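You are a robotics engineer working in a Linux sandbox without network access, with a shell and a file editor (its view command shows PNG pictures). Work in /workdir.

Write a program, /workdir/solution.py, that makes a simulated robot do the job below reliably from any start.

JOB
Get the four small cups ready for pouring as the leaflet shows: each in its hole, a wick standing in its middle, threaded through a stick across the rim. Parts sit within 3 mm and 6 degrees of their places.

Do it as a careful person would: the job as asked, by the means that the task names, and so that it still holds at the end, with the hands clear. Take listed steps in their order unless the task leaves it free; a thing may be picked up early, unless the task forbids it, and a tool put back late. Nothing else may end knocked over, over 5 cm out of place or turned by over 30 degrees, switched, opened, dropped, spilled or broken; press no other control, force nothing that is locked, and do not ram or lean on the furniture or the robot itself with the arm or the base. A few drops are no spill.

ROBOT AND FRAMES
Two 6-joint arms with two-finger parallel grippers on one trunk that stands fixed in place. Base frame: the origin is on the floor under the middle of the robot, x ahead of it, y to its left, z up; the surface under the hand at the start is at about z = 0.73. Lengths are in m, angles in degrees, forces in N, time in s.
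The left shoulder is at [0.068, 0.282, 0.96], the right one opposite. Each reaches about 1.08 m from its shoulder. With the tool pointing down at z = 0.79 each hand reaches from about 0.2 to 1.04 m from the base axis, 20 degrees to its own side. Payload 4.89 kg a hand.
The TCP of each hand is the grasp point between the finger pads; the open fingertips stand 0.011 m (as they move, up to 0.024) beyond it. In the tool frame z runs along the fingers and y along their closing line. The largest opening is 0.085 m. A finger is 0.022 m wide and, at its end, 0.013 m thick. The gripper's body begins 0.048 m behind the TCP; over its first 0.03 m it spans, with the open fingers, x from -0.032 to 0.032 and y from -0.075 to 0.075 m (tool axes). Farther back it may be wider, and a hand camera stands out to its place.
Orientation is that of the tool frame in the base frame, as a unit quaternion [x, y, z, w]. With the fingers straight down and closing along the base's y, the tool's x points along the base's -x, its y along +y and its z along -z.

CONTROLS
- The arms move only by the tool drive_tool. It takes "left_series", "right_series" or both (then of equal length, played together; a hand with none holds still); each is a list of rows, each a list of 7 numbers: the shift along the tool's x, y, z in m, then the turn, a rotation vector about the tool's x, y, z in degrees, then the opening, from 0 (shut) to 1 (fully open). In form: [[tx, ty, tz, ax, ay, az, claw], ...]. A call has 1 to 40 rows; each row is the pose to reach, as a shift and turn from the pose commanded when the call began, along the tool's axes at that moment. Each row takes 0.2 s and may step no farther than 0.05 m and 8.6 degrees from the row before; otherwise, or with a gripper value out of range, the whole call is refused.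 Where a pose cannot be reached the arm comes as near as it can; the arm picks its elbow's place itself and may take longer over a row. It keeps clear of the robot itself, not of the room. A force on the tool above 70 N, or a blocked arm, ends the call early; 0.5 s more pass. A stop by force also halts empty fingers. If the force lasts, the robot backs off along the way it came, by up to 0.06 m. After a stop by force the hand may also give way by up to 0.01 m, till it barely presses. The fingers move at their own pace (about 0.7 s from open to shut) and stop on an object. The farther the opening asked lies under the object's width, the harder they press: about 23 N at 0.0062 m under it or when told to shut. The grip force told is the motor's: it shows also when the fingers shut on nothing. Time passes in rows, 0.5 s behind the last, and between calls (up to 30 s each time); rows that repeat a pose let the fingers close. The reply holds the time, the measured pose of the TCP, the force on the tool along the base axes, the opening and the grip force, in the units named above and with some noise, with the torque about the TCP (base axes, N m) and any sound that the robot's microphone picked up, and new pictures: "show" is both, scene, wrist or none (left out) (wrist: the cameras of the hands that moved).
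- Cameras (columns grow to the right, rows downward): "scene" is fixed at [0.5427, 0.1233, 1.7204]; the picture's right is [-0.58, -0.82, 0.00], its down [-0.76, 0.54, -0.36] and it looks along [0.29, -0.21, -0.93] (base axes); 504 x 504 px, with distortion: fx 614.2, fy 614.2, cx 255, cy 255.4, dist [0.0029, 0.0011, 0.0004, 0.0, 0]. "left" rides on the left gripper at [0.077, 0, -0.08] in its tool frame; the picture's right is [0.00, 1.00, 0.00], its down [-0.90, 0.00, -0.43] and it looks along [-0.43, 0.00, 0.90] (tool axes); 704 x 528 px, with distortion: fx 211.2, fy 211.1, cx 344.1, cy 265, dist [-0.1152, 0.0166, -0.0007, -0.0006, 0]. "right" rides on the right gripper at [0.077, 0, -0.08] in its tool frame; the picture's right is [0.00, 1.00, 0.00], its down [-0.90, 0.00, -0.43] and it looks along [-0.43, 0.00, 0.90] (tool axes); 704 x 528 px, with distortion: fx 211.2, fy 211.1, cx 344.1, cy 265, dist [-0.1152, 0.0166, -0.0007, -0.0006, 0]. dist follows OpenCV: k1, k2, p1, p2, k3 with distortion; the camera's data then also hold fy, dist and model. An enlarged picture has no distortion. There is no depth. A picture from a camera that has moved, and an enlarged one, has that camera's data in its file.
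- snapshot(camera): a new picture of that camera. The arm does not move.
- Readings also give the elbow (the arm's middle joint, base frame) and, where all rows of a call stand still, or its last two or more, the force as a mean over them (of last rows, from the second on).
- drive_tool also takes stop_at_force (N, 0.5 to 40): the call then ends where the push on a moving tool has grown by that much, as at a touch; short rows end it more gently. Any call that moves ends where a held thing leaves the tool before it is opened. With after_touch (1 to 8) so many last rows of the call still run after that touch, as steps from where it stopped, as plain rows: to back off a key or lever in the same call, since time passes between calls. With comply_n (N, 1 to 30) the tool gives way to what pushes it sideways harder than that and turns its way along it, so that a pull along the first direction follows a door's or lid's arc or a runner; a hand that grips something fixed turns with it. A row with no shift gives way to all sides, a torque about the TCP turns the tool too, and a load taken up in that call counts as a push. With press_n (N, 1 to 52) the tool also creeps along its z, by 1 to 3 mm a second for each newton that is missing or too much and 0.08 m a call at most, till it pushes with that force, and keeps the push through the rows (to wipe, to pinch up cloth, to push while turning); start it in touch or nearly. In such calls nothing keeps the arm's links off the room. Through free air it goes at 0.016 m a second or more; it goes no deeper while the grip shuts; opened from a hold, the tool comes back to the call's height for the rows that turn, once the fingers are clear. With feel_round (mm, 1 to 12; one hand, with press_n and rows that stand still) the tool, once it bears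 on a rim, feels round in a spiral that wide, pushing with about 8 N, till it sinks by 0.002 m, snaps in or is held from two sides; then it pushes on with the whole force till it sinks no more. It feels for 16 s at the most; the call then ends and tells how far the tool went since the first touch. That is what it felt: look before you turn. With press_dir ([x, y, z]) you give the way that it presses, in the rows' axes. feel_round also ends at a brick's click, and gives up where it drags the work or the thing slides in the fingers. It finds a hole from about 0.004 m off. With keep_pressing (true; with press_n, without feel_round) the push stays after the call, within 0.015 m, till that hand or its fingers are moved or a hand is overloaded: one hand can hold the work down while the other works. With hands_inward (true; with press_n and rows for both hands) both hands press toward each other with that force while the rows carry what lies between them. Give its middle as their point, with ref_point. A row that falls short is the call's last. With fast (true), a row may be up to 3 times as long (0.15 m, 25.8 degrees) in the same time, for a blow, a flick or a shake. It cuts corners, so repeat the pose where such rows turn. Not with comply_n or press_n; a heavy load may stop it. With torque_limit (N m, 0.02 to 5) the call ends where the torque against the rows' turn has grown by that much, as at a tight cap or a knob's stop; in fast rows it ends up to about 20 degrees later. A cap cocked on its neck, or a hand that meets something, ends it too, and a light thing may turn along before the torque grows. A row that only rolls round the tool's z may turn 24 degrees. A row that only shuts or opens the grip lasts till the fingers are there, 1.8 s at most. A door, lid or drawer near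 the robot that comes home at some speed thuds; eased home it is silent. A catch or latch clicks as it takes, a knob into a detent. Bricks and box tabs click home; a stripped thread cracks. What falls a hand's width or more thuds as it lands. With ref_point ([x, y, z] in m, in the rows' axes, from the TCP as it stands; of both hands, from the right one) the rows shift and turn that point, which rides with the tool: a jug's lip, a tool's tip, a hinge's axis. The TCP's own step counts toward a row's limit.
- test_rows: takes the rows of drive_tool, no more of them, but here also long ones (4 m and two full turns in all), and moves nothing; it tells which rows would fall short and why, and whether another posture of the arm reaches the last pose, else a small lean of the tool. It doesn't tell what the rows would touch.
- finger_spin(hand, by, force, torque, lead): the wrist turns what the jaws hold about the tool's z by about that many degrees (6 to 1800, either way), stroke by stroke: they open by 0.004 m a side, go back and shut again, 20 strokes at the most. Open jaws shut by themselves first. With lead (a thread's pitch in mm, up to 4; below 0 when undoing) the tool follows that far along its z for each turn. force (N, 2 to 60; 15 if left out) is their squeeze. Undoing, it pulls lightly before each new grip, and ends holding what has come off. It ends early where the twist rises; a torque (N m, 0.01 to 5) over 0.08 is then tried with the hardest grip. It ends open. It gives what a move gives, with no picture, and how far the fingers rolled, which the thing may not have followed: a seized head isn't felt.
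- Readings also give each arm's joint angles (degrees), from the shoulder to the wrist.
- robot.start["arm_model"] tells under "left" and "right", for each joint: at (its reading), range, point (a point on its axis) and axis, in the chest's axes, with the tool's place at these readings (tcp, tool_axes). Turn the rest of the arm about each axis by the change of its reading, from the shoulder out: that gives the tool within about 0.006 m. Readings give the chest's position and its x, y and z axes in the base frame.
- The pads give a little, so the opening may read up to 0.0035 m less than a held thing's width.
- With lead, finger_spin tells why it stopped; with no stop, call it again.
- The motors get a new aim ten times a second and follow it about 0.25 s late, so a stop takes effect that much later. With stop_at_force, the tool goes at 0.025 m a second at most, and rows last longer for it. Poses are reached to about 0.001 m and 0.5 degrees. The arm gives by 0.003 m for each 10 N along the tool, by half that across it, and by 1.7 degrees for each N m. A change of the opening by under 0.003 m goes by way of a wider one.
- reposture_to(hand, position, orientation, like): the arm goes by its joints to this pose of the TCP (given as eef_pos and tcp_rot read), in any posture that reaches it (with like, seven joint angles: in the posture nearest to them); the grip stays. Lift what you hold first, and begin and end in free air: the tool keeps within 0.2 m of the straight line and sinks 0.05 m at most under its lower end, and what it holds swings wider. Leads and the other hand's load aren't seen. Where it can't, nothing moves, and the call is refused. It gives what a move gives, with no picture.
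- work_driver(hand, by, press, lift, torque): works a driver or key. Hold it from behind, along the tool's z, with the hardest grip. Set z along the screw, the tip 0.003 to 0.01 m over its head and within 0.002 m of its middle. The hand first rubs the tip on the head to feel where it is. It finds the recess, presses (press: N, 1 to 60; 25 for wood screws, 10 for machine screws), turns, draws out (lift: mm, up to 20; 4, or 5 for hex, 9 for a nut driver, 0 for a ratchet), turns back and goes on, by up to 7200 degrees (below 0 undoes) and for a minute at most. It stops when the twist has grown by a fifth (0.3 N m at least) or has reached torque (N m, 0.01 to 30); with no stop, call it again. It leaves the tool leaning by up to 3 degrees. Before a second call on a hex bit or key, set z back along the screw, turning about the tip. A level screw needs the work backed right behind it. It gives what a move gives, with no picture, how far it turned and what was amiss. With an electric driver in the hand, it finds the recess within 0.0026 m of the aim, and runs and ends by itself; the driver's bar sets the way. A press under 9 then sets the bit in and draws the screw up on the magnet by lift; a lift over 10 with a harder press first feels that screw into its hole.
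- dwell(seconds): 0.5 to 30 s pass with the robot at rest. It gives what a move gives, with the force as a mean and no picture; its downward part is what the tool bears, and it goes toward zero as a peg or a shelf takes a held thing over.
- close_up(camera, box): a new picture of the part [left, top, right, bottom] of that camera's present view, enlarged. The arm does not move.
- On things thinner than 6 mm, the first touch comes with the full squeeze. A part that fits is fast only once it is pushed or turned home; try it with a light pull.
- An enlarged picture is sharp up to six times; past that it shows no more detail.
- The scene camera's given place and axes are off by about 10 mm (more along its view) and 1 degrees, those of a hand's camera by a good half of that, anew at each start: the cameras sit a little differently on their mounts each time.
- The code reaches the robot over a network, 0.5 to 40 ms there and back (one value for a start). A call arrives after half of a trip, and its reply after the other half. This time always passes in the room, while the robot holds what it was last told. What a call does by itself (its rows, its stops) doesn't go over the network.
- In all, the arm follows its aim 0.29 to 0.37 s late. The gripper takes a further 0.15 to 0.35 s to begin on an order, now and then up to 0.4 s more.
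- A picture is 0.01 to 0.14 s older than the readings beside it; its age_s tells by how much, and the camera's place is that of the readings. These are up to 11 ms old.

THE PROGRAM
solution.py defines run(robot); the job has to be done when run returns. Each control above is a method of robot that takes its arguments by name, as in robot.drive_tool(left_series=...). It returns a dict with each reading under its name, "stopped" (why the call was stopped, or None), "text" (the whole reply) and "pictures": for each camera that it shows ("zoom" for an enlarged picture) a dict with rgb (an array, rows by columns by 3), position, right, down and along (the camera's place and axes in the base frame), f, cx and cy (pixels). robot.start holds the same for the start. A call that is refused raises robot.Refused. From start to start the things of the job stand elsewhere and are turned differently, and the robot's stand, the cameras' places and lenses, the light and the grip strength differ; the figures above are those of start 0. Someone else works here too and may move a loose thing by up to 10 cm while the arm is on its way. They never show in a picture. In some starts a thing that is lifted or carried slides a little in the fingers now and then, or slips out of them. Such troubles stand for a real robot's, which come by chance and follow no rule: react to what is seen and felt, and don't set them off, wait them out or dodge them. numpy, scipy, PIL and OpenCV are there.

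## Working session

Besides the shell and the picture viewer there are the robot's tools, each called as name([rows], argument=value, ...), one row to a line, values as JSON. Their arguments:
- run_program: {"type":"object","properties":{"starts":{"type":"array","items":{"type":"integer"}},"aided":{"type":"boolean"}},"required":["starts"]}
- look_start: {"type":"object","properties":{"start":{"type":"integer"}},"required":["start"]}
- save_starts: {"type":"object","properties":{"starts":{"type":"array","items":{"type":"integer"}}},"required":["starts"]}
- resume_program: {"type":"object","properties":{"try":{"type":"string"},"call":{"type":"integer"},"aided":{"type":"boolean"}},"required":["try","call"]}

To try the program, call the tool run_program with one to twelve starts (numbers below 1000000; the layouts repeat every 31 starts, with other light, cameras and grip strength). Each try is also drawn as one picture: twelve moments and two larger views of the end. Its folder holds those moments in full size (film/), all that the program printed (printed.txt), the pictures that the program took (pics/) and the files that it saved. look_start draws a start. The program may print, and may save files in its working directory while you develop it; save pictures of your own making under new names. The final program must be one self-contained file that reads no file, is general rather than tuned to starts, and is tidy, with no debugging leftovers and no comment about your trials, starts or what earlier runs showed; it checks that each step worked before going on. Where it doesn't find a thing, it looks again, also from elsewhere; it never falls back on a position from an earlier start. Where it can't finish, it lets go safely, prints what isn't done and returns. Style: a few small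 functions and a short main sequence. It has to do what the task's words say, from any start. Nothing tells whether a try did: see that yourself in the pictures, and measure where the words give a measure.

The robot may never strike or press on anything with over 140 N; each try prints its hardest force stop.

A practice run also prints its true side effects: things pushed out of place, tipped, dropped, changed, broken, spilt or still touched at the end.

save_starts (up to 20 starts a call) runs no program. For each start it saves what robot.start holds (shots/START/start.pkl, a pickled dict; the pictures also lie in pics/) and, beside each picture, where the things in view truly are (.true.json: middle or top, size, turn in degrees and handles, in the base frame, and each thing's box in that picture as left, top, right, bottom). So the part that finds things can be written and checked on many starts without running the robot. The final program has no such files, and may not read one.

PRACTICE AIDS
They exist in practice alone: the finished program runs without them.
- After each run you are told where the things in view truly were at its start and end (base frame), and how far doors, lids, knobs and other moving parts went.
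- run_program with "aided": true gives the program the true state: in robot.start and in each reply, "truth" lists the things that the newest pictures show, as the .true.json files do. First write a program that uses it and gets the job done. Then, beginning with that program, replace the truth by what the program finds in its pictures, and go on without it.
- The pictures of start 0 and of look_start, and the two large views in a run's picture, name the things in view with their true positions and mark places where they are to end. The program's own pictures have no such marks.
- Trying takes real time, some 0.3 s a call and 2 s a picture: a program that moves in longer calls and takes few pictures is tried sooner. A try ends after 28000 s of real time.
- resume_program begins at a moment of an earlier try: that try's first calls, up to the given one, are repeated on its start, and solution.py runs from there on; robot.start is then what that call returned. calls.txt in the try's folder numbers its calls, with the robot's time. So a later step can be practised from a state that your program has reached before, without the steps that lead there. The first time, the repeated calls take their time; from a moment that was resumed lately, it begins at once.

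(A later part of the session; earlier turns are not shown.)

```bash
cd /workdir && cat src/60_plan.py src/70_do.py
```

```text
# ---------------------------------------------------------------- planning

Carry = namedtuple("Carry", "hand thing grip start goal station cost")
Drag = namedtuple("Drag", "hand thing grip start end way")


def leeway(bench, hand, thing, pose, grip):
    """How much room a hand has when it holds a thing at a pose with a grip; none if it cannot lift it from there."""
    tool = pose @ grip.tool
    if not (hand.reaches(tool) and hand.reaches(shift(z=0.04) @ tool)):
        return 0.0
    underlay = [other for other in bench.things if isinstance(thing, Stick) and isinstance(other, Cup)
                and pose[2, 3] > other.body[:, 2].max() - 0.002 and other.overlaps(apply(pose, thing.hull))]
    return bench.room(tool, grip.opening, [thing, *underlay])


def stance(bench, hand, thing, pose, grip):
    """The best spin of a thing at a pose for a hand to hold it with a grip, as (cost, spun pose).

    A twisted wrist, little room, and an arm so stretched that it has to draw in while it lifts add to the cost.
    """
    options, best = [], (np.inf, None)
    for spin in thing.spins:
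        tool = pose @ spin @ grip.tool
        if tool[2, 2] < -0.5 and abs(tool[2, 1]) < thing.most_roll:
            options.append((abs(yaw_and_lean(tool)[0] - hand.facing(tool[:3, 3])) / 150, pose @ spin))
    for twist, spun in sorted(options, key=lambda option: option[0]):
        room = leeway(bench, hand, thing, spun, grip) if twist + 0.7 < best[0] else 0.0
        if room > 0.0008:
            outline = np.r_[gripper_points(grip.opening), apply(inverse(grip.tool), thing.hull)]
            stretched = not hand.reaches(bench.raised(spun @ grip.tool, outline))
            best = min(best, (twist + 0.003 / room + 1.5 * stretched, spun), key=lambda option: option[0])
    return best


def direct_plan(bench, thing, goal, station=None, limit=9.0):
    """The cheapest way to carry a thing to a goal in one grip, or None."""
    best = None
    for grip in bench.grips(thing):
        for hand in bench.hands:
            if grip.cost + 1.5 < limit:
                start_cost, start = stance(bench, hand, thing, thing.pose, grip)
                goal_cost, end = stance(bench, hand, thing, goal, grip) if start is not None else (np.inf, None)
                if grip.cost + start_cost + goal_cost < limit:
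                    limit = grip.cost + start_cost + goal_cost
                    best = Carry(hand, thing, grip, start, end, station, limit)
    return best


def is_free(bench, thing, pose, margin):
    """Whether a thing at a pose keeps a margin from the holder and from all other things."""
    body = apply(pose, thing.hull)
    return all(other.clearance(body).min() > margin and not other.overlaps(body)
               for other in [bench.holder, *bench.things] if other is not thing)


def resting_places(bench, thing):
    """Free poses on the board, or on the strip of table before it, in which a thing rests; upright and near first."""
    poses = []
    for (x, level), y in itertools.product(((0.055, 0), (-0.14, -Board.height)), np.arange(-0.15, 0.26, 0.08)):
        for attitude in thing.attitudes:
            hull = apply(attitude, thing.hull)
            offset = [x, y, level] - np.r_[hull.mean(axis=0)[:2], hull[:, 2].min()]
            if level == 0 or attitude is thing.attitudes[0] and np.ptp(hull[:, 0]) < 0.065:
                poses.append(bench.board.pose @ shift(*offset) @ attitude)
    return sorted((pose for pose in poses if is_free(bench, thing, pose, 0.012)),
                  key=lambda pose: apart(pose, thing.pose) - pose[2, 2])


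def holds_at(bench, thing, pose, count=8):
    """The best few ways for each hand to hold a thing at a pose, as (cost, hand, grip, spun pose)."""
    found = []
    for grip in bench.grips(thing):
        for hand in bench.hands:
            if sum(option[1] is hand for option in found) < count:
                cost, spun = stance(bench, hand, thing, pose, grip)
                found += [(grip.cost + cost, hand, grip, spun)] if spun is not None else []
    return sorted(found, key=lambda option: option[0])


def relay_plan(bench, thing, goal):
    """The cheapest way to put a thing down where a new grip can take it to the goal, or None."""
    firsts, seconds, best = holds_at(bench, thing, thing.pose), holds_at(bench, thing, goal), None
    for rest in resting_places(bench, thing) if firsts and seconds else []:
        onward = next((cost + more for cost, hand, grip, _ in seconds
                       for more in [stance(bench, hand, thing, rest, grip)[0]] if more < np.inf), np.inf)
        for cost, hand, grip, start in firsts:
            if cost + onward + 0.7 < (best.cost if best else np.inf):
                more, end = stance(bench, hand, thing, rest, grip)
                total = cost + more + onward + apart(rest, thing.pose) + apart(rest, goal)
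                if total < (best.cost if best else np.inf):
                    best = Carry(hand, thing, grip, start, end, None, total)
    return best


def slide(bench, stick, length, angle):
    """The poses of a stick that is drawn flat along the ground and off the board's edge, or None if it is blocked."""
    level = min(bench.table, bench.board.position[2], key=lambda z: abs(z - stick.body[:, 2].min()))
    flat = shift(*stick.position[:2], level + Stick.thickness / 2) @ turn(z=heading(stick.pose[:3, 0]))
    poses = [flat @ shift(*part * turn(z=angle)[:3, 0]) for part in np.linspace(0, length, 9)]
    overlaps = [np.sum(bench.board.clearance(apply(pose, Stick.hull) + 0.001 * UP) < 0) for pose in poses]
    if (overlaps[-3] or np.any(np.diff(overlaps) > 0) or not all(is_free(bench, stick, at, 0.002) for at in poses[2:])
            or poses[-1][0, 3] < min(flat[0, 3], bench.board.position[0] - Board.half[0] - 0.045)):
        return None
    return [shift(z=Board.height * (overlap > 0)) @ pose for pose, overlap in zip(poses, overlaps)]


def drag_plan(bench, stick):
    """A way to draw a stick aside under the fingertips, towards where it lies flat and can be gripped, or None.

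    A stick lags behind the fingers, so they go farther than it has to, and a long way is taken in stages.
    """
    easy_grips = [grip for grip in stick.grips if grip.cost < 3][::3]
    angles = both_ways(90) + both_ways(45, 135) + both_ways(0, 15, 165) + [180] + both_ways(7, 173)
    for length, angle in itertools.product((0.013, 0.03, 0.06, 0.09, 0.14, 0.2), angles):
        way = slide(bench, stick, length, angle)
        if way and any(leeway(bench, hand, stick, way[-3] @ spin, grip) > 0.003
                       for grip, hand, spin in itertools.product(easy_grips, bench.hands, stick.spins)):
            way = [pose for pose in way if apart(pose, way[0]) < 0.091]
            for press, hand, spin in itertools.product(stick.presses, bench.hands[::-1], stick.spins):
                tools = [pose @ spin @ turn(z=90) @ press.tool for pose in way]
                if abs(yaw_and_lean(tools[0])[0] - hand.facing(stick.position)) < 100 and all(
                        hand.reaches(tool) and bench.room(tool, press.opening, [stick]) > 0.0015 for tool in tools):
                    start = shift(z=(way[-1] - way[0])[2, 3]) @ tools[0]
                    return Drag(hand, stick, press, start, tools[-1], way)
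    return None


def covering(bench, thing):
    """The loose things that lie over a thing."""
    return [other for other in bench.loose if other.overlaps(thing.body) and other.middle[2] > thing.middle[2]]


def clearing_plan(bench, thing):
    """A way to put a thing well aside, or first what lies over it; None if there is none."""
    while covering(bench, thing):
        thing = covering(bench, thing)[0]
    rests = [rest for rest in resting_places(bench, thing) if apart(rest, thing.pose) > 0.12 and rest[2, 2] > 0.9]
    return next(filter(None, (direct_plan(bench, thing, rest) for rest in rests[:6])), None)


def candidates(bench, kind):
    """The loose things of a kind, each with a station that it is meant for; one at a station stays there."""
    things = [thing for thing in bench.loose if isinstance(thing, kind)]
    if kind is Cup:
        return [(thing, CUP_ORDER.index(thing.colour)) for thing in things]
    places = {index: bench.place_for(kind, index) for index in bench.lacking(kind)}
    near = [(thing, index) for thing in things for index in places if apart(thing.pose, places[index]) < 0.03]
    farthest = max(places, key=lambda index: sum(apart(places[index], thing.pose) for thing in things))
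    return near or [(thing, farthest) for thing in things]


def in_the_way(bench, thing, index):
    """The loose things that lie over a thing or at its place."""
    place = apply(bench.place_for(Cup, index), Cup.hull)
    return covering(bench, thing) + [other for other in bench.loose if other is not thing and other.overlaps(place)]


def next_plan(bench, kind):
    """The best next move towards placing the things of a kind, or None."""
    pairs = sorted(candidates(bench, kind), key=lambda pair: not pair[0].examined)
    free = [(thing, bench.place_for(kind, index), index) for thing, index in pairs
            if not in_the_way(bench, thing, index)]
    best = None
    for thing, goal, index in free:
        best = direct_plan(bench, thing, goal, index, best.cost - 0.4 if best else 9.0) or best
    if best and kind is Stick and best.thing.drags < 4 and leeway(bench, best.hand, best.thing, best.start,
                                                                  best.grip) < 0.002:
        best = drag_plan(bench, best.thing) or best
    blockers = [other for pair in pairs for other in in_the_way(bench, *pair)]
    blockers += [other for other in bench.loose for thing, _, _ in free if 0 < apart(other.pose, thing.pose) < 0.09]
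    detours = itertools.chain((relay_plan(bench, thing, goal) for thing, goal, _ in free),
                              (drag_plan(bench, thing) for thing, _, _ in free if kind is Stick),
                              (clearing_plan(bench, other) for other in blockers))
    return best or next(filter(None, detours), None)


# ---------------------------------------------------------------- handling

def approach(bench, hand, thing, tool, width):
    """Bring the fingers just short of a pose at a thing, and tell whether the thing has kept its place."""
    near, before = shift(*0.026 * way_out(tool)) @ tool, thing.body
    bench.travel(hand, bench.raised(tool, gripper_points(width)), width)
    if hand.feel_towards(near):
        raise Setback(f"the way to the {thing.name} is blocked")
    if not relocate(bench, thing, [hand.photograph(surroundings(before, 0.008))], LEVEL):
        raise Setback(f"the {thing.name} is not where it was")
    thing.examined = thing.clearance(before).max() < 0.0028
    return thing.examined


def pick(bench, plan):
    """Grip a thing and lift it; tell whether it was still there to be gripped."""
    hand, thing, grip = plan.hand, plan.thing, plan.grip
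    tool = plan.start @ grip.tool
    out = way_out(tool)
    if not approach(bench, hand, thing, tool, grip.opening):
        return False
    hand.settle(shift(*0.026 * out) @ tool, np.eye(4), 0.001)
    on_ground = bench.over_ground(apply(tool, hand.outline)) < 0.0015
    if hand.feel_towards(shift(*0.004 * out) @ tool) or (
            hand.feel_towards(shift(*-0.003 * on_ground * out) @ tool, 0.001) and hand.pose[2, 3] > tool[2, 3] + 0.002):
        raise Setback(f"the fingers met something beside the {thing.name}")
    hand.close_to(grip.squeeze, 10 if isinstance(thing, Cup) else 1)
    if not hand.pinches():
        hand.set_width(grip.opening)
        raise Setback(f"the fingers missed the {thing.name}")
    in_tool = inverse(hand.pose) @ plan.start
    hand.load, hand.load_in_tool, hand.grip = thing, shift(y=(inverse(grip.tool) - in_tool)[1, 3]) @ in_tool, grip
    if isinstance(thing, Stick):
        thing.anchor = shift(x=apply(grip.tool, fingertip(hand.width) * UP)[0])
    bench.loose.remove(thing)
    bench.withdraw(hand, UP if bench.holder.overlaps(thing.body) else out)
    return True


def check_load(bench, hand, points=np.zeros((0, 3))):
    """Measure how the held thing sits in the fingers, in a view that also takes in the points."""
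    thing = hand.load
    thing.pose = hand.pose @ hand.load_in_tool
    if isinstance(thing, Cup):
        thing.narrowing = np.clip(hand.width / thing.firm_width, 0.935, 1.0)
    view = hand.photograph(np.r_[surroundings(thing.body, 0.008), points])
    if not (relocate(bench, thing, [view], thing.held_slack, thing.jolted) and hand.pinches()):
        raise Setback(f"the {thing.name} is not in the fingers as it was")
    hand.load_in_tool = inverse(view.tool) @ thing.pose
    hand.grip = hand.grip._replace(tool=inverse(hand.load_in_tool))
    return view


def aim(bench, hand, goal, index):
    """Measure the held thing and, at a station, its place in one view; gives the tool's pose for the goal."""
    thing = hand.load
    if index is None or isinstance(thing, Stick):
        check_load(bench, hand)
    else:
        base = bench.stations[index].get(Cup, bench.holder)
        view = check_load(bench, hand, apply(bench.place_for(Cup, index), block(0.04, 0.05, 0.02, 0.02)))
        relocate(bench, base, [view], UPRIGHT)
        goal = placed(goal, bench.place_for(type(thing), index)[:3, 3])
    tool = goal @ hand.grip.tool
    if isinstance(thing, Stick):
        overhang = apply(goal, Stick.hull)[:, 2].min() - apply(tool, hand.outline)[:, 2].min()
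        tool = shift(z=overhang + 0.0005) @ tool
    elif bench.room(tool, hand.grip.opening, [thing]) <= 0:
        raise Setback(f"the {thing.name} has slid too far in the fingers")
    return tool


def hover(bench, hand, goal, index):
    """Bring the held thing over its goal until it is seen to hang right; gives the tool's pose for the goal."""
    tool = goal @ hand.grip.tool
    for _ in range(4):
        if hand.feel_towards(shift(z=hand.load.stops[0]) @ tool):
            raise Setback(f"the way down for the {hand.load.name} is blocked")
        tool = aim(bench, hand, goal, index)
        if np.abs(rotation_vector(inverse(hand.pose) @ tool)).max() < 2 and apart(hand.pose, tool) < 0.003:
            return tool
    raise Setback(f"the {hand.load.name} does not keep still in the fingers")


def put(bench, hand, goal, index=None):
    """Set the held thing down at a goal, which may be its place at a station; where it catches, try a little aside."""
    thing = hand.load
    entry, last_stop, deepest = (shift(z=height) for height in thing.stops)
    check_load(bench, hand)
    centring = np.eye(4)
    if isinstance(thing, Stick) and index is not None:
        wick, (yaw, lean) = bench.stations[index][Wick], yaw_and_lean(goal @ hand.grip.tool)
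        if not relocate(bench, wick, look_closely(bench, hand, wick.body, yaw, max(-lean[1], 0)), wick.slack):
            raise Setback("a wick no longer stands in its cup")
        goal = placed(goal, bench.place_for(Stick, index)[:3, 3])
        inward = (bench.place_for(Cup, index) - goal)[:2, 3]
        centring = shift(*unit(inward) * min(np.linalg.norm(inward), 0.0008))
    bench.travel(hand, bench.raised(entry @ goal @ hand.grip.tool, hand.outline, UP))
    for aside in thing.tries:
        tool = shift(*aside * goal[:3, 0]) @ hover(bench, hand, goal, index)
        if not hand.feel_towards(last_stop @ tool):
            hand.settle(last_stop @ tool, hand.load_in_tool, 0.0005)
            hand.feel_towards(deepest @ centring @ tool, 0.0015)
        if hand.pose[2, 3] < tool[2, 3] + 0.012:
            return release(bench, hand)
        hand.move(placed(hand.pose, np.r_[hand.pose[:2, 3], (entry @ tool)[2, 3]]))
    raise Setback(f"the {thing.name} does not go into its place")


def release(bench, hand):
    thing, hand.load = hand.load, None
    thing.pose, thing.examined = hand.pose @ hand.load_in_tool, False
    thing.narrowing, thing.anchor = 1.0, np.eye(4)
    bench.loose.append(thing)
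    hand.set_width(hand.grip.opening)
    bench.withdraw(hand)


def carry(bench, plan):
    """Take a thing to its goal, and look how it sits if that is at a station."""
    try:
        if not pick(bench, plan):
            return
        put(bench, plan.hand, plan.goal, plan.station)
    except Setback:
        bench.failed_grips.append(plan.grip)
        raise
    if plan.station is not None and not inspect(bench, plan.hand, plan.station):
        raise Setback("a thing is gone from its station")


def drag(bench, plan):
    """Press a stick down with the fingertips, draw it along, and see how far it has come."""
    hand, stick = plan.hand, plan.thing
    if not approach(bench, hand, stick, plan.start, plan.grip.opening):
        return
    if not hand.feel_towards(shift(z=-0.004) @ plan.start, 0.002):
        raise Setback("the fingertips missed the stick")
    end = shift(z=(hand.commanded - plan.start)[2, 3]) @ plan.end
    hand.follow([end], 0.0013, press_n=4.0, press_dir=(-hand.commanded[2, :3]).tolist())
    bench.withdraw(hand)
    stick.drags += 1
    offsets = [at[:3, 3] - plan.way[0][:3, 3] for at in plan.way[::2]]
    examine(bench, hand, stick, plan.way + [shift(*offset[:2]) @ stick.pose for offset in offsets])


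def set_down(bench, hand):
    """Lower what a hand holds until it touches: in a free place where it can rest, or else before the board."""
    thing = hand.load
    thing.pose = hand.pose @ hand.load_in_tool
    poses = (stance(bench, hand, thing, rest, hand.grip)[1] for rest in resting_places(bench, thing))
    tool = next((pose @ hand.grip.tool for pose in poses if pose is not None),
                bench.board.pose @ shift(-0.14, 0.1 * hand.sign, 0.02) @ tool_frame())
    bench.travel(hand, bench.raised(tool, hand.outline, UP))
    hand.feel_towards(shift(z=-0.005) @ tool)
    release(bench, hand)


def let_go(bench):
    """Bring the hands into free air, after setting down what they hold."""
    for hand in bench.hands:
        bench.withdraw(hand, UP if hand.load else None)
        if hand.load is not None and hand.pinches():
            set_down(bench, hand)
        elif hand.load is not None:
            hand.load = None
            hand.set_width(hand.grip.opening)


# ---------------------------------------------------------------- the job

MOST_SETBACKS_IN_A_ROW, MOST_MOVES = 10, 250


def advance(bench, kind):
    """Make one move towards placing the things of a kind."""
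    plan = next_plan(bench, kind)
    if plan is None:
        raise Setback(f"no {kind.__name__.lower()} is found that can be taken")
    if not plan.thing.examined:
        examine(bench, plan.hand, plan.thing)
    elif isinstance(plan, Drag):
        drag(bench, plan)
    else:
        carry(bench, plan)


def work(bench):
    """Place all cups, then all wicks, then all sticks, until a last look finds every station right."""
    setbacks, most_settled, informed = 0, 0, False
    for _ in range(MOST_MOVES):
        try:
            if not informed:
                let_go(bench)
                survey(bench)
                informed = True
            if not bench.lacking(Stick) and not all(inspect(bench, bench.at_work, k) for k in range(len(CUP_ORDER))):
                raise Setback("a thing is gone from its station")
            kind = next((kind for kind in KINDS if bench.lacking(kind)), None)
            if kind is None:
                return
            if sum(map(len, bench.stations)) > most_settled:
                setbacks, most_settled = 0, sum(map(len, bench.stations))
            advance(bench, kind)
        except Setback as setback:
            setbacks, informed = setbacks + 1, False
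            if setbacks > MOST_SETBACKS_IN_A_ROW:
                raise
            print(f"Looking again: {setback}.")
    raise Setback("too many moves were needed")


def finish(bench):
    """Let go, take the hands away and tell what is not done."""
    for step in (let_go, *(functools.partial(Bench.park, hand=hand) for hand in bench.hands)):
        try:
            step(bench)
        except Setback as setback:
            print(f"While clearing the hands: {setback}.")
    for colour, station in zip(CUP_ORDER, bench.stations):
        for kind in KINDS:
            if kind not in station:
                print(f"Not done: the {kind.__name__.lower()} at the {colour} cup's hole.")


def run(robot):
    bench = Bench(robot)
    try:
        get_bearings(bench)
        work(bench)
    except Setback as setback:
        print(f"Giving up: {setback}.")
    finish(bench)
```

```bash
cd /workdir && cat src/30_things.py src/40_find.py
```

```text
# ---------------------------------------------------------------- the things

def rim_edges(points, outward, eye):
    """Level edges, with their normals across the line of sight."""
    normals = unit(np.cross(points - eye, np.cross(UP, outward)))
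    return points, normals * np.sign(eye[2] - points[:, 2:])


def tube_edges(points, tangents, radius, eye):
    """Both flanks of a round tube."""
    normals = unit(np.cross(points - eye, tangents))
    return np.r_[points + radius * normals, points - radius * normals], np.r_[normals, -normals]


def rounded_outline(half_x, half_y, radius, z, spacing):
    """Points along a level rectangle with round corners, and the outward direction at each."""
    corners, outward = ring(radius, z, 4 * max(int(radius / spacing * 1.6), 1))
    parts = [(corners + np.sign(outward) * [half_x - radius, half_y - radius, 0], outward)]
    for (x, y), length, out in (((1, 0), half_y, half_x), ((0, 1), half_x, half_y)):
        count = round(2 * (length - radius) / spacing)
        along = (np.arange(count)[:, None] - (count - 1) / 2) * spacing
        for normal in np.array([[x, y, 0.0], [-x, -y, 0.0]]):
            parts.append((along * [y, x, 0] + out * normal + z * UP, np.ones_like(along) * normal))
    return joined(*parts)


def joined(*parts):
    return tuple(map(np.concatenate, zip(*parts)))


def chosen(part, keep):
    return part[0][keep], part[1][keep]


def faces(part, eye):
    """Which points of an outline have their outer side towards the eye."""
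    return np.sum((eye - part[0]) * part[1], axis=1) > 0


def outside(*excesses):
    """The signed distance to a solid, given how far points exceed each of its half sizes."""
    beyond = np.sqrt(sum(np.maximum(excess, 0) ** 2 for excess in excesses))
    return beyond + np.minimum(functools.reduce(np.maximum, excesses), 0)


def box_distance(points, half_x, half_y, low, high):
    x, y, z = points.T
    return outside(np.abs(x) - half_x, np.abs(y) - half_y, np.maximum(low - z, z - high))


def cone_distance(points, low_radius, high_radius, height):
    x, y, z = points.T
    radius = low_radius + (high_radius - low_radius) * np.clip(z / height, 0, 1)
    return outside(np.sqrt(x ** 2 + y ** 2) - radius, np.maximum(-z, z - height))


PINK, PALE_PINK, BRIGHT = (1.0, -0.8, 0.0), (1.0, -0.4, 0.0), (1.0, 0.0, 0.0)
Grip = namedtuple("Grip", "tool opening squeeze cost")
ALL_ROUND = yaws(0, 360, 15)


def both_ways(*angles):
    return sorted({sign * angle for angle in angles for sign in (1, -1)}, key=abs)


def pivot(height, angle):
    """A turn about the closing line of fingers that hold a thing at a height."""
    return shift(z=height) @ turn(y=angle) @ shift(z=-height)


def tip_grip(point, swing, opening, squeeze, cost, pose=np.eye(4)):
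    """A grip that brings the lowest part of the fingertips to a point, for a thing at a pose."""
    tool = tool_frame(0, swing)
    lowest = np.array([0.011 * np.sign(swing), 0, fingertip(opening)])
    return Grip(inverse(pose) @ placed(tool, point - apply(tool, lowest)), opening, squeeze, cost)


class Thing:
    """A rigid thing. In its own frame it has edges(eye), distance(points) and points on its hull.

    For seeing it:
      tint       the colour mix of which it holds more than what is round it, if any
      slack      how far a fit may shift and turn it (in radians); held_slack counts in the fingers, at its anchor
      doubtful   the share of its edges that must be seen for it to be there; from plain on, the search ends
      jolts      the ways in which it may have shifted
    For handling it:
      grips      the ways to hold it, with the fingers' closing line sloping by most_roll at the most
      spins      the turns that leave it looking the same; attitudes are those in which it rests
      rise       the height of its place over the bottom of a hole; it has to sit there within tolerance
      stops      the heights over its place at which it is looked at, is aimed for the last time, and is let go
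      tries      how far along its x each try to put it in its place is aimed aside
    """
    tint, slack, held_slack, anchor = None, FREE, (0.01, 0.01, 0.01, 0.1, 0.1, 0.1), np.eye(4)
    doubtful, plain, jolts = 0.4, 0.62, [np.eye(4)]
    most_roll, tries = 0.4, (0, 0, 0)

    def __init__(self, pose=None):
        self.pose, self.examined = pose, False

    @property
    def position(self):
        return self.pose[:3, 3]

    @property
    def body(self):
        return apply(self.pose, self.hull)

    @property
    def middle(self):
        return self.body.mean(axis=0)

    @property
    def jolted(self):
        return [self.pose @ self.anchor @ jolt @ inverse(self.anchor) for jolt in self.jolts]

    def tinted(self, tint):
        other = copy.copy(self)
        other.tint = tint
        return other

    def clearance(self, points):
        return self.distance((points - self.position) @ self.pose[:3, :3])

    def overlaps(self, points):
        """Whether it shares any ground with the hull of some points, as seen from above."""
        hulls = [cv2.convexHull(np.float32(1000 * corners[:, :2])) for corners in (self.body, points)]
        return cv2.intersectConvexConvex(*hulls)[0] > 0


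class Holder(Thing):
    """The origin is the middle of its top; the row of holes runs along y. Glare turns its pink pale or white."""
    name, tint, slack, doubtful = "holder", PINK, LEVEL, 0.3
    half, height, hole_radius, hole_depth = (0.043, 0.168), 0.028, 0.0271, 0.0199
    holes = [shift(y=0.083 * k) for k in (1.5, 0.5, -0.5, -1.5)]
    hull = block(*half, -height, 0)

    def edges(self, eye):
        border = rounded_outline(*self.half, 0.012, 0, 0.006)
        points, outward = ring(self.hole_radius)
        holes = [(apply(hole, points), -outward) for hole in self.holes]
        return rim_edges(*joined(chosen(border, ~faces(border, eye)), *holes), eye)

    def distance(self, points):
        return box_distance(points, *self.half, -self.height, 0)


class Board(Thing):
    """The origin is the middle of its top; it carries two rails."""
    name, tint = "board", (-1.0, 0.0, 1.0)
    half, height = (0.105, 0.305), 0.009
    rails = [shift(0, -0.213), shift(0, -0.267)]
    rail_size = (0.088, 0.003, 0, 0.012)

    def edges(self, eye):
        return rim_edges(*rounded_outline(self.half[0] - 0.001, self.half[1] - 0.001, 0.012, 0, 0.008), eye)

    def distance(self, points):
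        return np.min([box_distance(points, *self.half, -self.height, 0)]
                      + [box_distance(points - rail[:3, 3], *self.rail_size) for rail in self.rails], axis=0)


class Leaflet(Thing):
    """The origin is the middle of its lower edge; it leans back towards x."""
    name, tint = "leaflet", (-0.3, 0.0, 1.0)
    half_width, length, lean = 0.21, 0.31, turn(y=30)
    hull = apply(lean, block(0.002, half_width, 0, length))

    def edges(self, eye):
        along, upward = np.linspace(-self.half_width, self.half_width, 50), np.linspace(0, 0.09, 15)
        points = np.r_[np.outer(along, [0, 1, 0]), np.outer(upward, UP) + [0, self.half_width, 0],
                       np.outer(upward, UP) - [0, self.half_width, 0]]
        tangents = np.repeat([[0, -1, 0], [0, 0, -1], [0, 0, 1]], [50, 15, 15], axis=0)
        points = apply(self.lean, points)
        return points, unit(np.cross(points - eye, apply(self.lean, tangents)))

    def distance(self, points):
        points = apply(inverse(self.lean), points) - [0.06, 0, 0]
        return box_distance(points, 0.06, self.half_width, -0.06, self.length)


class Cup(Thing):
    """The origin is the middle of its foot; z points to the mouth."""
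    height, foot_radius, wall_radius, rim_radius, bead, floor = 0.062, 0.0225, 0.0287, 0.0297, 0.0011, 0.005
    hull = np.r_[ring(foot_radius, 0, 16)[0], ring(rim_radius + bead, height, 16)[0]]
    spins, rise, stops, tolerance = ALL_ROUND, 0.0, (0.03, 0.005, -0.003), 0.002
    firm_width, narrowing = 0.0577, 1.0
    jolts = [pivot(0.062, angle) @ shift(z=slide)
             for angle in both_ways(0, 10, 22, 40) for slide in both_ways(0, 0.008)]
    attitudes = [np.eye(4)] + [yaw @ turn(y=84) for yaw in yaws(0, 360, 30)]
    grips = [Grip(shift(z=0.062) @ tool_frame(0, swing), 0.073, 0.054, abs(swing) / 30)
             for swing in both_ways(0, 10, 20, 30)]
    grips += [Grip(shift(z=0.056) @ tool_frame(0, swing), 0.076, 0.0535, abs(swing) / 30)
              for swing in both_ways(38, 45, 60, 75, 90, 105, 115)]
    grips += [Grip(shift(z=height) @ tool_frame(0, swing), opening, squeeze, cost)
              for height, opening, squeeze, cost in ((0.04, 0.076, 0.051, 3), (0.02, 0.068, 0.0475, 3.8))
              for swing in both_ways(90, 105, 112, 120, 135)]
    grips += [Grip(shift(0.025, 0, 0.031) @ turn(y=-90) @ turn(z=side) @ turn(y=swing), 0.078, 0.0585, 4)
              for side in (90, -90) for swing in (0, 7.5)]

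    def __init__(self, colour, pose=None):
        super().__init__(pose)
        self.colour, self.name = colour, colour + " cup"

    def outer_wall(self, eye):
        """The wall's two flanks, and which points of a ring lie on the side that is seen."""
        slope = (self.wall_radius - self.foot_radius) / self.height
        spread = np.arccos(np.clip((self.foot_radius + slope * eye[2]) / np.hypot(*eye[:2]), -1, 1))
        angles = np.repeat(np.arctan2(eye[1], eye[0]) + spread * np.array([-1, 1]), 14)
        outward, z = np.c_[np.cos(angles), np.sin(angles), 0 * angles], np.tile(np.linspace(0.002, 0.056, 14), 2)
        flanks = outward * (self.foot_radius + slope * z[:, None]) + np.outer(z, UP), unit(outward - slope * UP)
        return chosen(flanks, np.full(28, 0.3 < spread < 2.8)), ring(1)[1] @ unit(eye * [1, 1, 0]) > np.cos(spread)

    def through_mouth(self, points, eye):
        """How far from the axis the lines of sight to points pass the mouth."""
        if eye[2] <= self.height:
            return np.full(len(points), np.inf)
        crossing = points + (eye - points) * (self.height - points[:, 2:]) / (eye[2] - points[:, 2:])
        return np.hypot(*crossing[:, :2].T)

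    def edges(self, eye):
        flanks, front = self.outer_wall(eye)
        wall = joined(flanks, chosen(rim_edges(*ring(self.foot_radius), eye), front | (eye[2] < 0)))
        points, outward = ring(self.rim_radius, self.height - self.bead)
        rim = tube_edges(points, np.cross(UP, outward), self.bead, eye)
        points, normals = joined(chosen(wall, self.through_mouth(wall[0], eye) > self.rim_radius + 2 * self.bead),
                                 chosen(rim, np.tile(front | (eye[2] > self.height), 2)))
        return points * [1, self.narrowing, 1], normals

    def distance(self, points):
        return cone_distance(points, self.foot_radius, self.rim_radius + self.bead / 2, self.height)

    @property
    def mouth(self):
        return apply(self.pose, ring(self.rim_radius - self.bead, self.height)[0])


class CupPaint(Cup):
    """The coloured part of a cup alone."""
    tint = (1.0,)

    def edges(self, eye):
        flanks, front = self.outer_wall(eye)
        foot = rim_edges(*ring(self.foot_radius), eye)
        lip = rim_edges(*ring(self.rim_radius, self.height - 2 * self.bead), eye)
        return joined(flanks, chosen((foot[0], foot[1] * -np.sign(foot[1][:, 2:])), front),
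                      chosen((lip[0], lip[1] * np.sign(lip[1][:, 2:])), front))


class Wick(Thing):
    """The origin is the middle of its tab's underside; z runs along the stem."""
    name, slack, held_slack = "wick", (0.01, 0.01, 0.002, 0.1, 0.1, 0.1), (0.001, 0.001, 0.001, 0.03, 0.03, 0.03)
    length, radius, tab_radius = 0.09, 0.00125, 0.0088
    hull = np.r_[ring(tab_radius, 0, 8)[0], ring(radius, length / 2, 4)[0], ring(radius, length, 4)[0]]
    spins, rise, stops, tolerance = ALL_ROUND, Cup.floor, (0.066, 0.004, -0.007), 0.0018
    attitudes = [np.eye(4)] + [yaw @ turn(y=94.8) for yaw in yaws(0, 360, 30)]
    jolts = [pivot(0.075, angle) @ shift(z=-slide)
             for angle in both_ways(0, 3, 6, 10, 14, 19, 25) for slide in (0, 0.005, 0.01, 0.015, 0.02)]
    grips = [Grip(shift(z=0.09) @ tool_frame(0, swing), 0.018, 0.0, abs(swing) / 30)
             for swing in (0, 10, -10, 20, 28, 36)]
    grips += [tip_grip(np.array([along, 0, 0.0003]), swing, 0.013, 0.0, 2 + 10 * along, shift(z=0.0088) @ turn(y=94.8))
              for along in (0.074, 0.05, 0.035) for swing in (-57, -49, -41, -20, 0)]
    grips += [tip_grip(np.array([0.019, 0, 0.004]), swing, 0.011, 0.0, 4, shift(z=0.0088) @ turn(y=94.8))
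              for swing in both_ways(0, 15, 30)]

    def edges(self, eye):
        stem = tube_edges(np.outer(np.linspace(0.008, self.length - 0.002, 36), UP), UP, self.radius, eye)
        sight = unit(self.length * UP - eye)
        onward = np.tile(unit(UP - sight[2] * sight), (4, 1))
        tip = (self.length - self.radius) * UP + self.radius * onward, onward
        return joined(stem, tip, rim_edges(*ring(self.tab_radius, 0.0005, 32), eye))

    def distance(self, points):
        return np.minimum(cone_distance(points, self.radius, self.radius, self.length),
                          cone_distance(points, self.tab_radius, self.tab_radius, 0.001))


class Tab(Wick):
    """The foot of a wick alone."""

    def edges(self, eye):
        return rim_edges(*ring(self.tab_radius, 0.0005, 32), eye)


class Stick(Thing):
    """The origin is the middle of its hole; x runs along it and z is up. In the light it is paler than its ground."""
    name, doubtful, plain, held_slack, drags = "stick", 0.5, 0.75, (0.01, 0.01, 0.0002, 0.1, 0.1, 0.1), 0
    half, thickness, hole_radius = (0.0503, 0.009), 0.003, 0.0026
    hull = np.r_[rounded_outline(*half, half[1], -thickness / 2, 0.005)[0],
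                 rounded_outline(*half, half[1], thickness / 2, 0.005)[0]]
    top = rounded_outline(*half, half[1], thickness / 2, 0.0025)
    underside = np.concatenate([rounded_outline(half_x, half_y, half_y, -0.0015, 0.0007)[0]
                                for half_x, half_y in (half, (0.0463, 0.005))])
    spins, rise, stops, tolerance = [np.eye(4), turn(z=180)], Cup.height + thickness / 2, (0.046, 0.037, 0.0), 0.0026
    jolts = [shift(x=slide) @ turn(y=angle)
             for angle in both_ways(0, 14) for slide in both_ways(0, 0.006, 0.012, 0.018, 0.025)]
    attitudes = [turn(z=yaw) for yaw in (0, 30, -30, 60, -60, 90)]
    most_roll, tries = 0.56, both_ways(0, 0.0013, 0.0026)
    grips = [tip_grip(np.array([along, 0, -depth]), swing, opening, 0.012,
                      abs(swing) / 20 + abs(along) / 0.025 + (0.004 - depth) * 100 + (0.028 - opening) * 60)
             for along in both_ways(0, 0.01, 0.02, 0.03, 0.038) for swing in both_ways(0, 8, 16, 24, 32)
             for depth in (0.004, 0.0015) for opening in (0.028, 0.023)]
    presses = [tip_grip(np.array([across, 0, 0.0015]), swing, 0.04, 0.04, 0)
               for swing in both_ways(0, 12, 24) for across in both_ways(0, 0.003, 0.006)]

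    def edges(self, eye):
        points, outward = ring(self.hole_radius, self.thickness / 2, 20)
        return rim_edges(*joined(self.top, (points, -outward)), eye)

    def distance(self, points):
        return box_distance(points, *self.half, -self.thickness / 2, self.thickness / 2)


# ---------------------------------------------------------------- finding the things

CUP_HUES = {"orange": (29, 11, 0.64), "green": (84, 19, 0.42), "blue": (192, 22, 0.42), "yellow": (51, 11, 0.45)}


def best_fit(thing, starts, views, reach, enough=1.0, **options):
    """Of the fits from several starts the one with the most evidence, as (supported share, pose)."""
    most, best = -np.inf, (0.0, None)
    for start in starts:
        pose = fit(thing, start, views, reach, **options)
        share, count = support(thing, pose, views)
        evidence = (share - 0.3) * max(count, 40)
        if evidence > most:
            most, best = evidence, (share, pose)
        if best[0] > enough:
            break
    return best


def coincide(thing, other):
    return type(thing) is type(other) and np.mean(other.clearance(thing.body) < 0.005) > 0.3


def distinct(kind, candidates, least):
    """Things at the well supported poses among (support, pose) pairs; no two fill the same room."""
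    things = []
    for share, pose in sorted(candidates, key=lambda pair: -pair[0]):
        thing = kind(pose)
        if share > least and not any(coincide(thing, other) for other in things):
            things.append(thing)
    return things


def painted(view, colour):
    """The view with an image of how much each pixel looks like the paint of a cup."""
    middle, spread, least = CUP_HUES[colour]
    hue, saturation, value = cv2.split(cv2.cvtColor(view.image / view.hand.cast, cv2.COLOR_RGB2HSV))
    likeness = np.exp(-((hue - middle) / spread) ** 4) * np.clip((saturation - least) / 0.16 + 0.5, 0, 1)
    return view.with_image(cv2.GaussianBlur(likeness * (value > 0.15), (0, 0), 1.0))


def find_cup(colour, views, area):
    """The cup of a colour, standing or lying, in a list that is empty if it is not seen."""
    paints, area = [painted(view, colour) for view in views], area.raised(Cup.height / 2)
    plans = [cv2.GaussianBlur(area.resample(view, view.image), (0, 0), 0.012 / area.step) for view in paints]
    attitudes = Cup.attitudes + [turn(y=180)]
    for cell, position in area.peaks(sum(plans), 3, 0.04):
        telling = np.argsort([-plan[cell] for plan in plans])[:5]
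        starts = [shift(*position) @ attitude @ shift(z=-Cup.height / 2) for attitude in attitudes]
        share, pose = best_fit(CupPaint(colour), starts, [paints[k] for k in telling], 0.012, 0.65, finest=0.001)
        if share > 0.22:
            return [Cup(colour, fit(Cup(colour), pose, [views[k] for k in telling], 0.001))]
    return []


def check_guess(bench, thing, guess, view, views, found, rises):
    """The fits in all views that a guess from one view leads to at several heights, unless it is among those found."""
    share, guess = best_fit(thing, [guess], [view], 0.003, finest=0.001, slack=LEVEL)
    known = any(other > 0.5 and np.linalg.norm(np.subtract(*view.pixels(np.array([pose, guess])[:, :3, 3])))
                < 0.008 / view.pixel_size(guess[:3, 3]) for other, pose in found)
    if share < 0.35 or known:
        return []
    thing.pose = guess
    starts = [placed(guess, view.onto_level(guess[:3, 3], guess[2, 3] + rise)) for rise in rises]
    return [best_fit(thing, starts, [bench.screened(other, thing) for other in views], 0.003, 0.65)]


def find_sticks(bench, views, area):
    """The known sticks and those that lie low, lean on the board's edge, or lie on the holder or its cups."""
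    def sticks(least):
        return [stick for stick in distinct(Stick, found, least) if stick.body[:, 2].min() > area.centre[2] - 0.005]

    found = [(1.0, thing.pose) for thing in bench.things if isinstance(thing, Stick)]
    model, level, rolled = Stick().tinted(BRIGHT), yaws(-90, 90, 5), [yaw @ turn(x=35) for yaw in yaws(0, 360, 6)]
    for attitudes, rise, spread in ((level, 0.01, 0.01), (rolled, 0.01, 0.01), (level, 0.06, 0.02)):
        for view in views:
            if len(sticks(0.68 if view is not views[0] else 0.55)) >= len(Holder.holes):
                return sticks(0.55)
            for guess in match_outline(view, model, area.raised(rise), attitudes, 5):
                found += check_guess(bench, model, guess, view, views, found, (0.0, -spread, spread))
    return sticks(0.55)


def stem_likeness(view, points, direction):
    """How much a two-dimensional array of points looks like parts of thin stems that run in a direction."""
    across = 2.2 * Wick.radius * unit(np.cross(points - view.eye, direction))
    left, middle, right = (view.colours(view.pixels(points + side * across)) for side in (-1, 0, 1))
    return saturated(np.sqrt(np.maximum(np.mean((middle - left) * (middle - right), axis=2), 0))) * view.sees(points)


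def find_wicks(views, area):
    """The wicks that stand on the table or the board."""
    wick, rises, shown = Wick(), np.linspace(0.015, Wick.length - 0.003, 16), 0
    for view in views:
        pixels = np.dstack(np.meshgrid(*map(np.arange, view.clear.shape[::-1])))
        image = np.float32(stem_likeness(view, view.points_at(pixels, area.centre[2] + wick.length / 2), UP))
        shown += np.sqrt(np.mean([area.resample(view, image, rise) for rise in rises], axis=0))
    looks = sum(area.resample(view, np.float32(view.clear), wick.length / 2) for view in views)
    candidates = [best_fit(wick, [shift(*position + rise * UP) for rise in (Board.height, 0)], views, 0.001, 0.55,
                           slack=(0.01, 0.01, 0.001, 0.03, 0.03, 0.03))
                  for _, position in area.peaks(shown / (looks + 1), 28, 0.012)]
    return distinct(Wick, candidates, 0.45)


def thin_lines(view, z, count=24):
    """The straight lines in a view that look most like stems, each as two points on a level plane."""
    grey = np.uint8(np.clip(150 * view.image.mean(axis=2), 0, 255))
    lines = view.points_at(cv2.createLineSegmentDetector().detect(grey)[0].reshape(-1, 2, 2), z)
    across = Wick.radius * unit(np.cross(lines - view.eye, np.diff(lines, axis=1)))
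    lines = np.r_[lines + across, lines - across]
    spans = np.diff(lines, axis=1)
    likeness = stem_likeness(view, np.linspace(lines[:, 0], lines[:, 1], 16, axis=1), spans).mean(axis=1)
    lengths = np.linalg.norm(spans[:, 0], axis=1)
    return lines[np.argsort(-likeness ** 2 * np.minimum(lengths, 0.04) * (lengths < 0.13))[:count]]


def guess_fallen_wicks(views, area, known, count=20):
    """Likely poses of wicks in any attitude, from thin lines that two views share; a few poses for each line."""
    lines, stems = [thin_lines(view, area.centre[2] + 0.03) for view in views], []
    for (view, own), (other, others) in itertools.combinations(zip(views, lines), 2):
        normals, sights = np.cross(others[:, 0] - other.eye, others[:, 1] - other.eye), own - view.eye
        with np.errstate(all="ignore"):
            depths = normals @ (other.eye - view.eye) / (sights @ normals.T)
        stems.append((view.eye + sights[:, None] * depths.transpose(0, 2, 1)[..., None]).reshape(-1, 2, 3))
    stems = np.concatenate(stems)
    stems = stems[np.all(np.abs(stems - area.centre - 0.06 * UP) < [*area.half, 0.065], axis=(1, 2))]
    for thing in known:
        stems = stems[thing.clearance(stems.mean(axis=1)) > 0.005]
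    ways = unit(np.diff(stems, axis=1))
    points = stems.mean(axis=1, keepdims=True) + ways * np.arange(-0.1, 0.1, 0.002)[:, None]
    likeness = sum(stem_likeness(view, points, ways) for view in views) / (sum(view.sees(points) for view in views) + 1)
    scores = cv2.filter2D(likeness, -1, np.repeat([[-1.5, 0, 1, 0, -1.5]], [8, 4, 41, 4, 8], axis=1))
    guesses = []
    for best in np.argsort(-scores.max(axis=1)):
        middle = points[best, scores[best].argmax()]
        if len(guesses) < count and all(np.linalg.norm(middle - other) > 0.008 for other, _ in guesses):
            guesses.append((middle, ways[best, 0]))
    return [[shift(*middle) @ pointing(sign * way) @ shift(z=slide - Wick.length / 2)
             for sign in (1, -1) for slide in (0, -0.008, 0.008)] for middle, way in guesses]


def find_level(thing, lookouts, views, area):
    """The best supported pose of a big thing that stands level in an area, as (support, pose)."""
    starts = [pose for view in lookouts for pose in match_outline(view, thing, area, yaws(-45, 46, 2), 2)]
    return best_fit(thing, starts + [thing.pose] * (thing.pose is not None), views, 0.004, slack=LEVEL)
```

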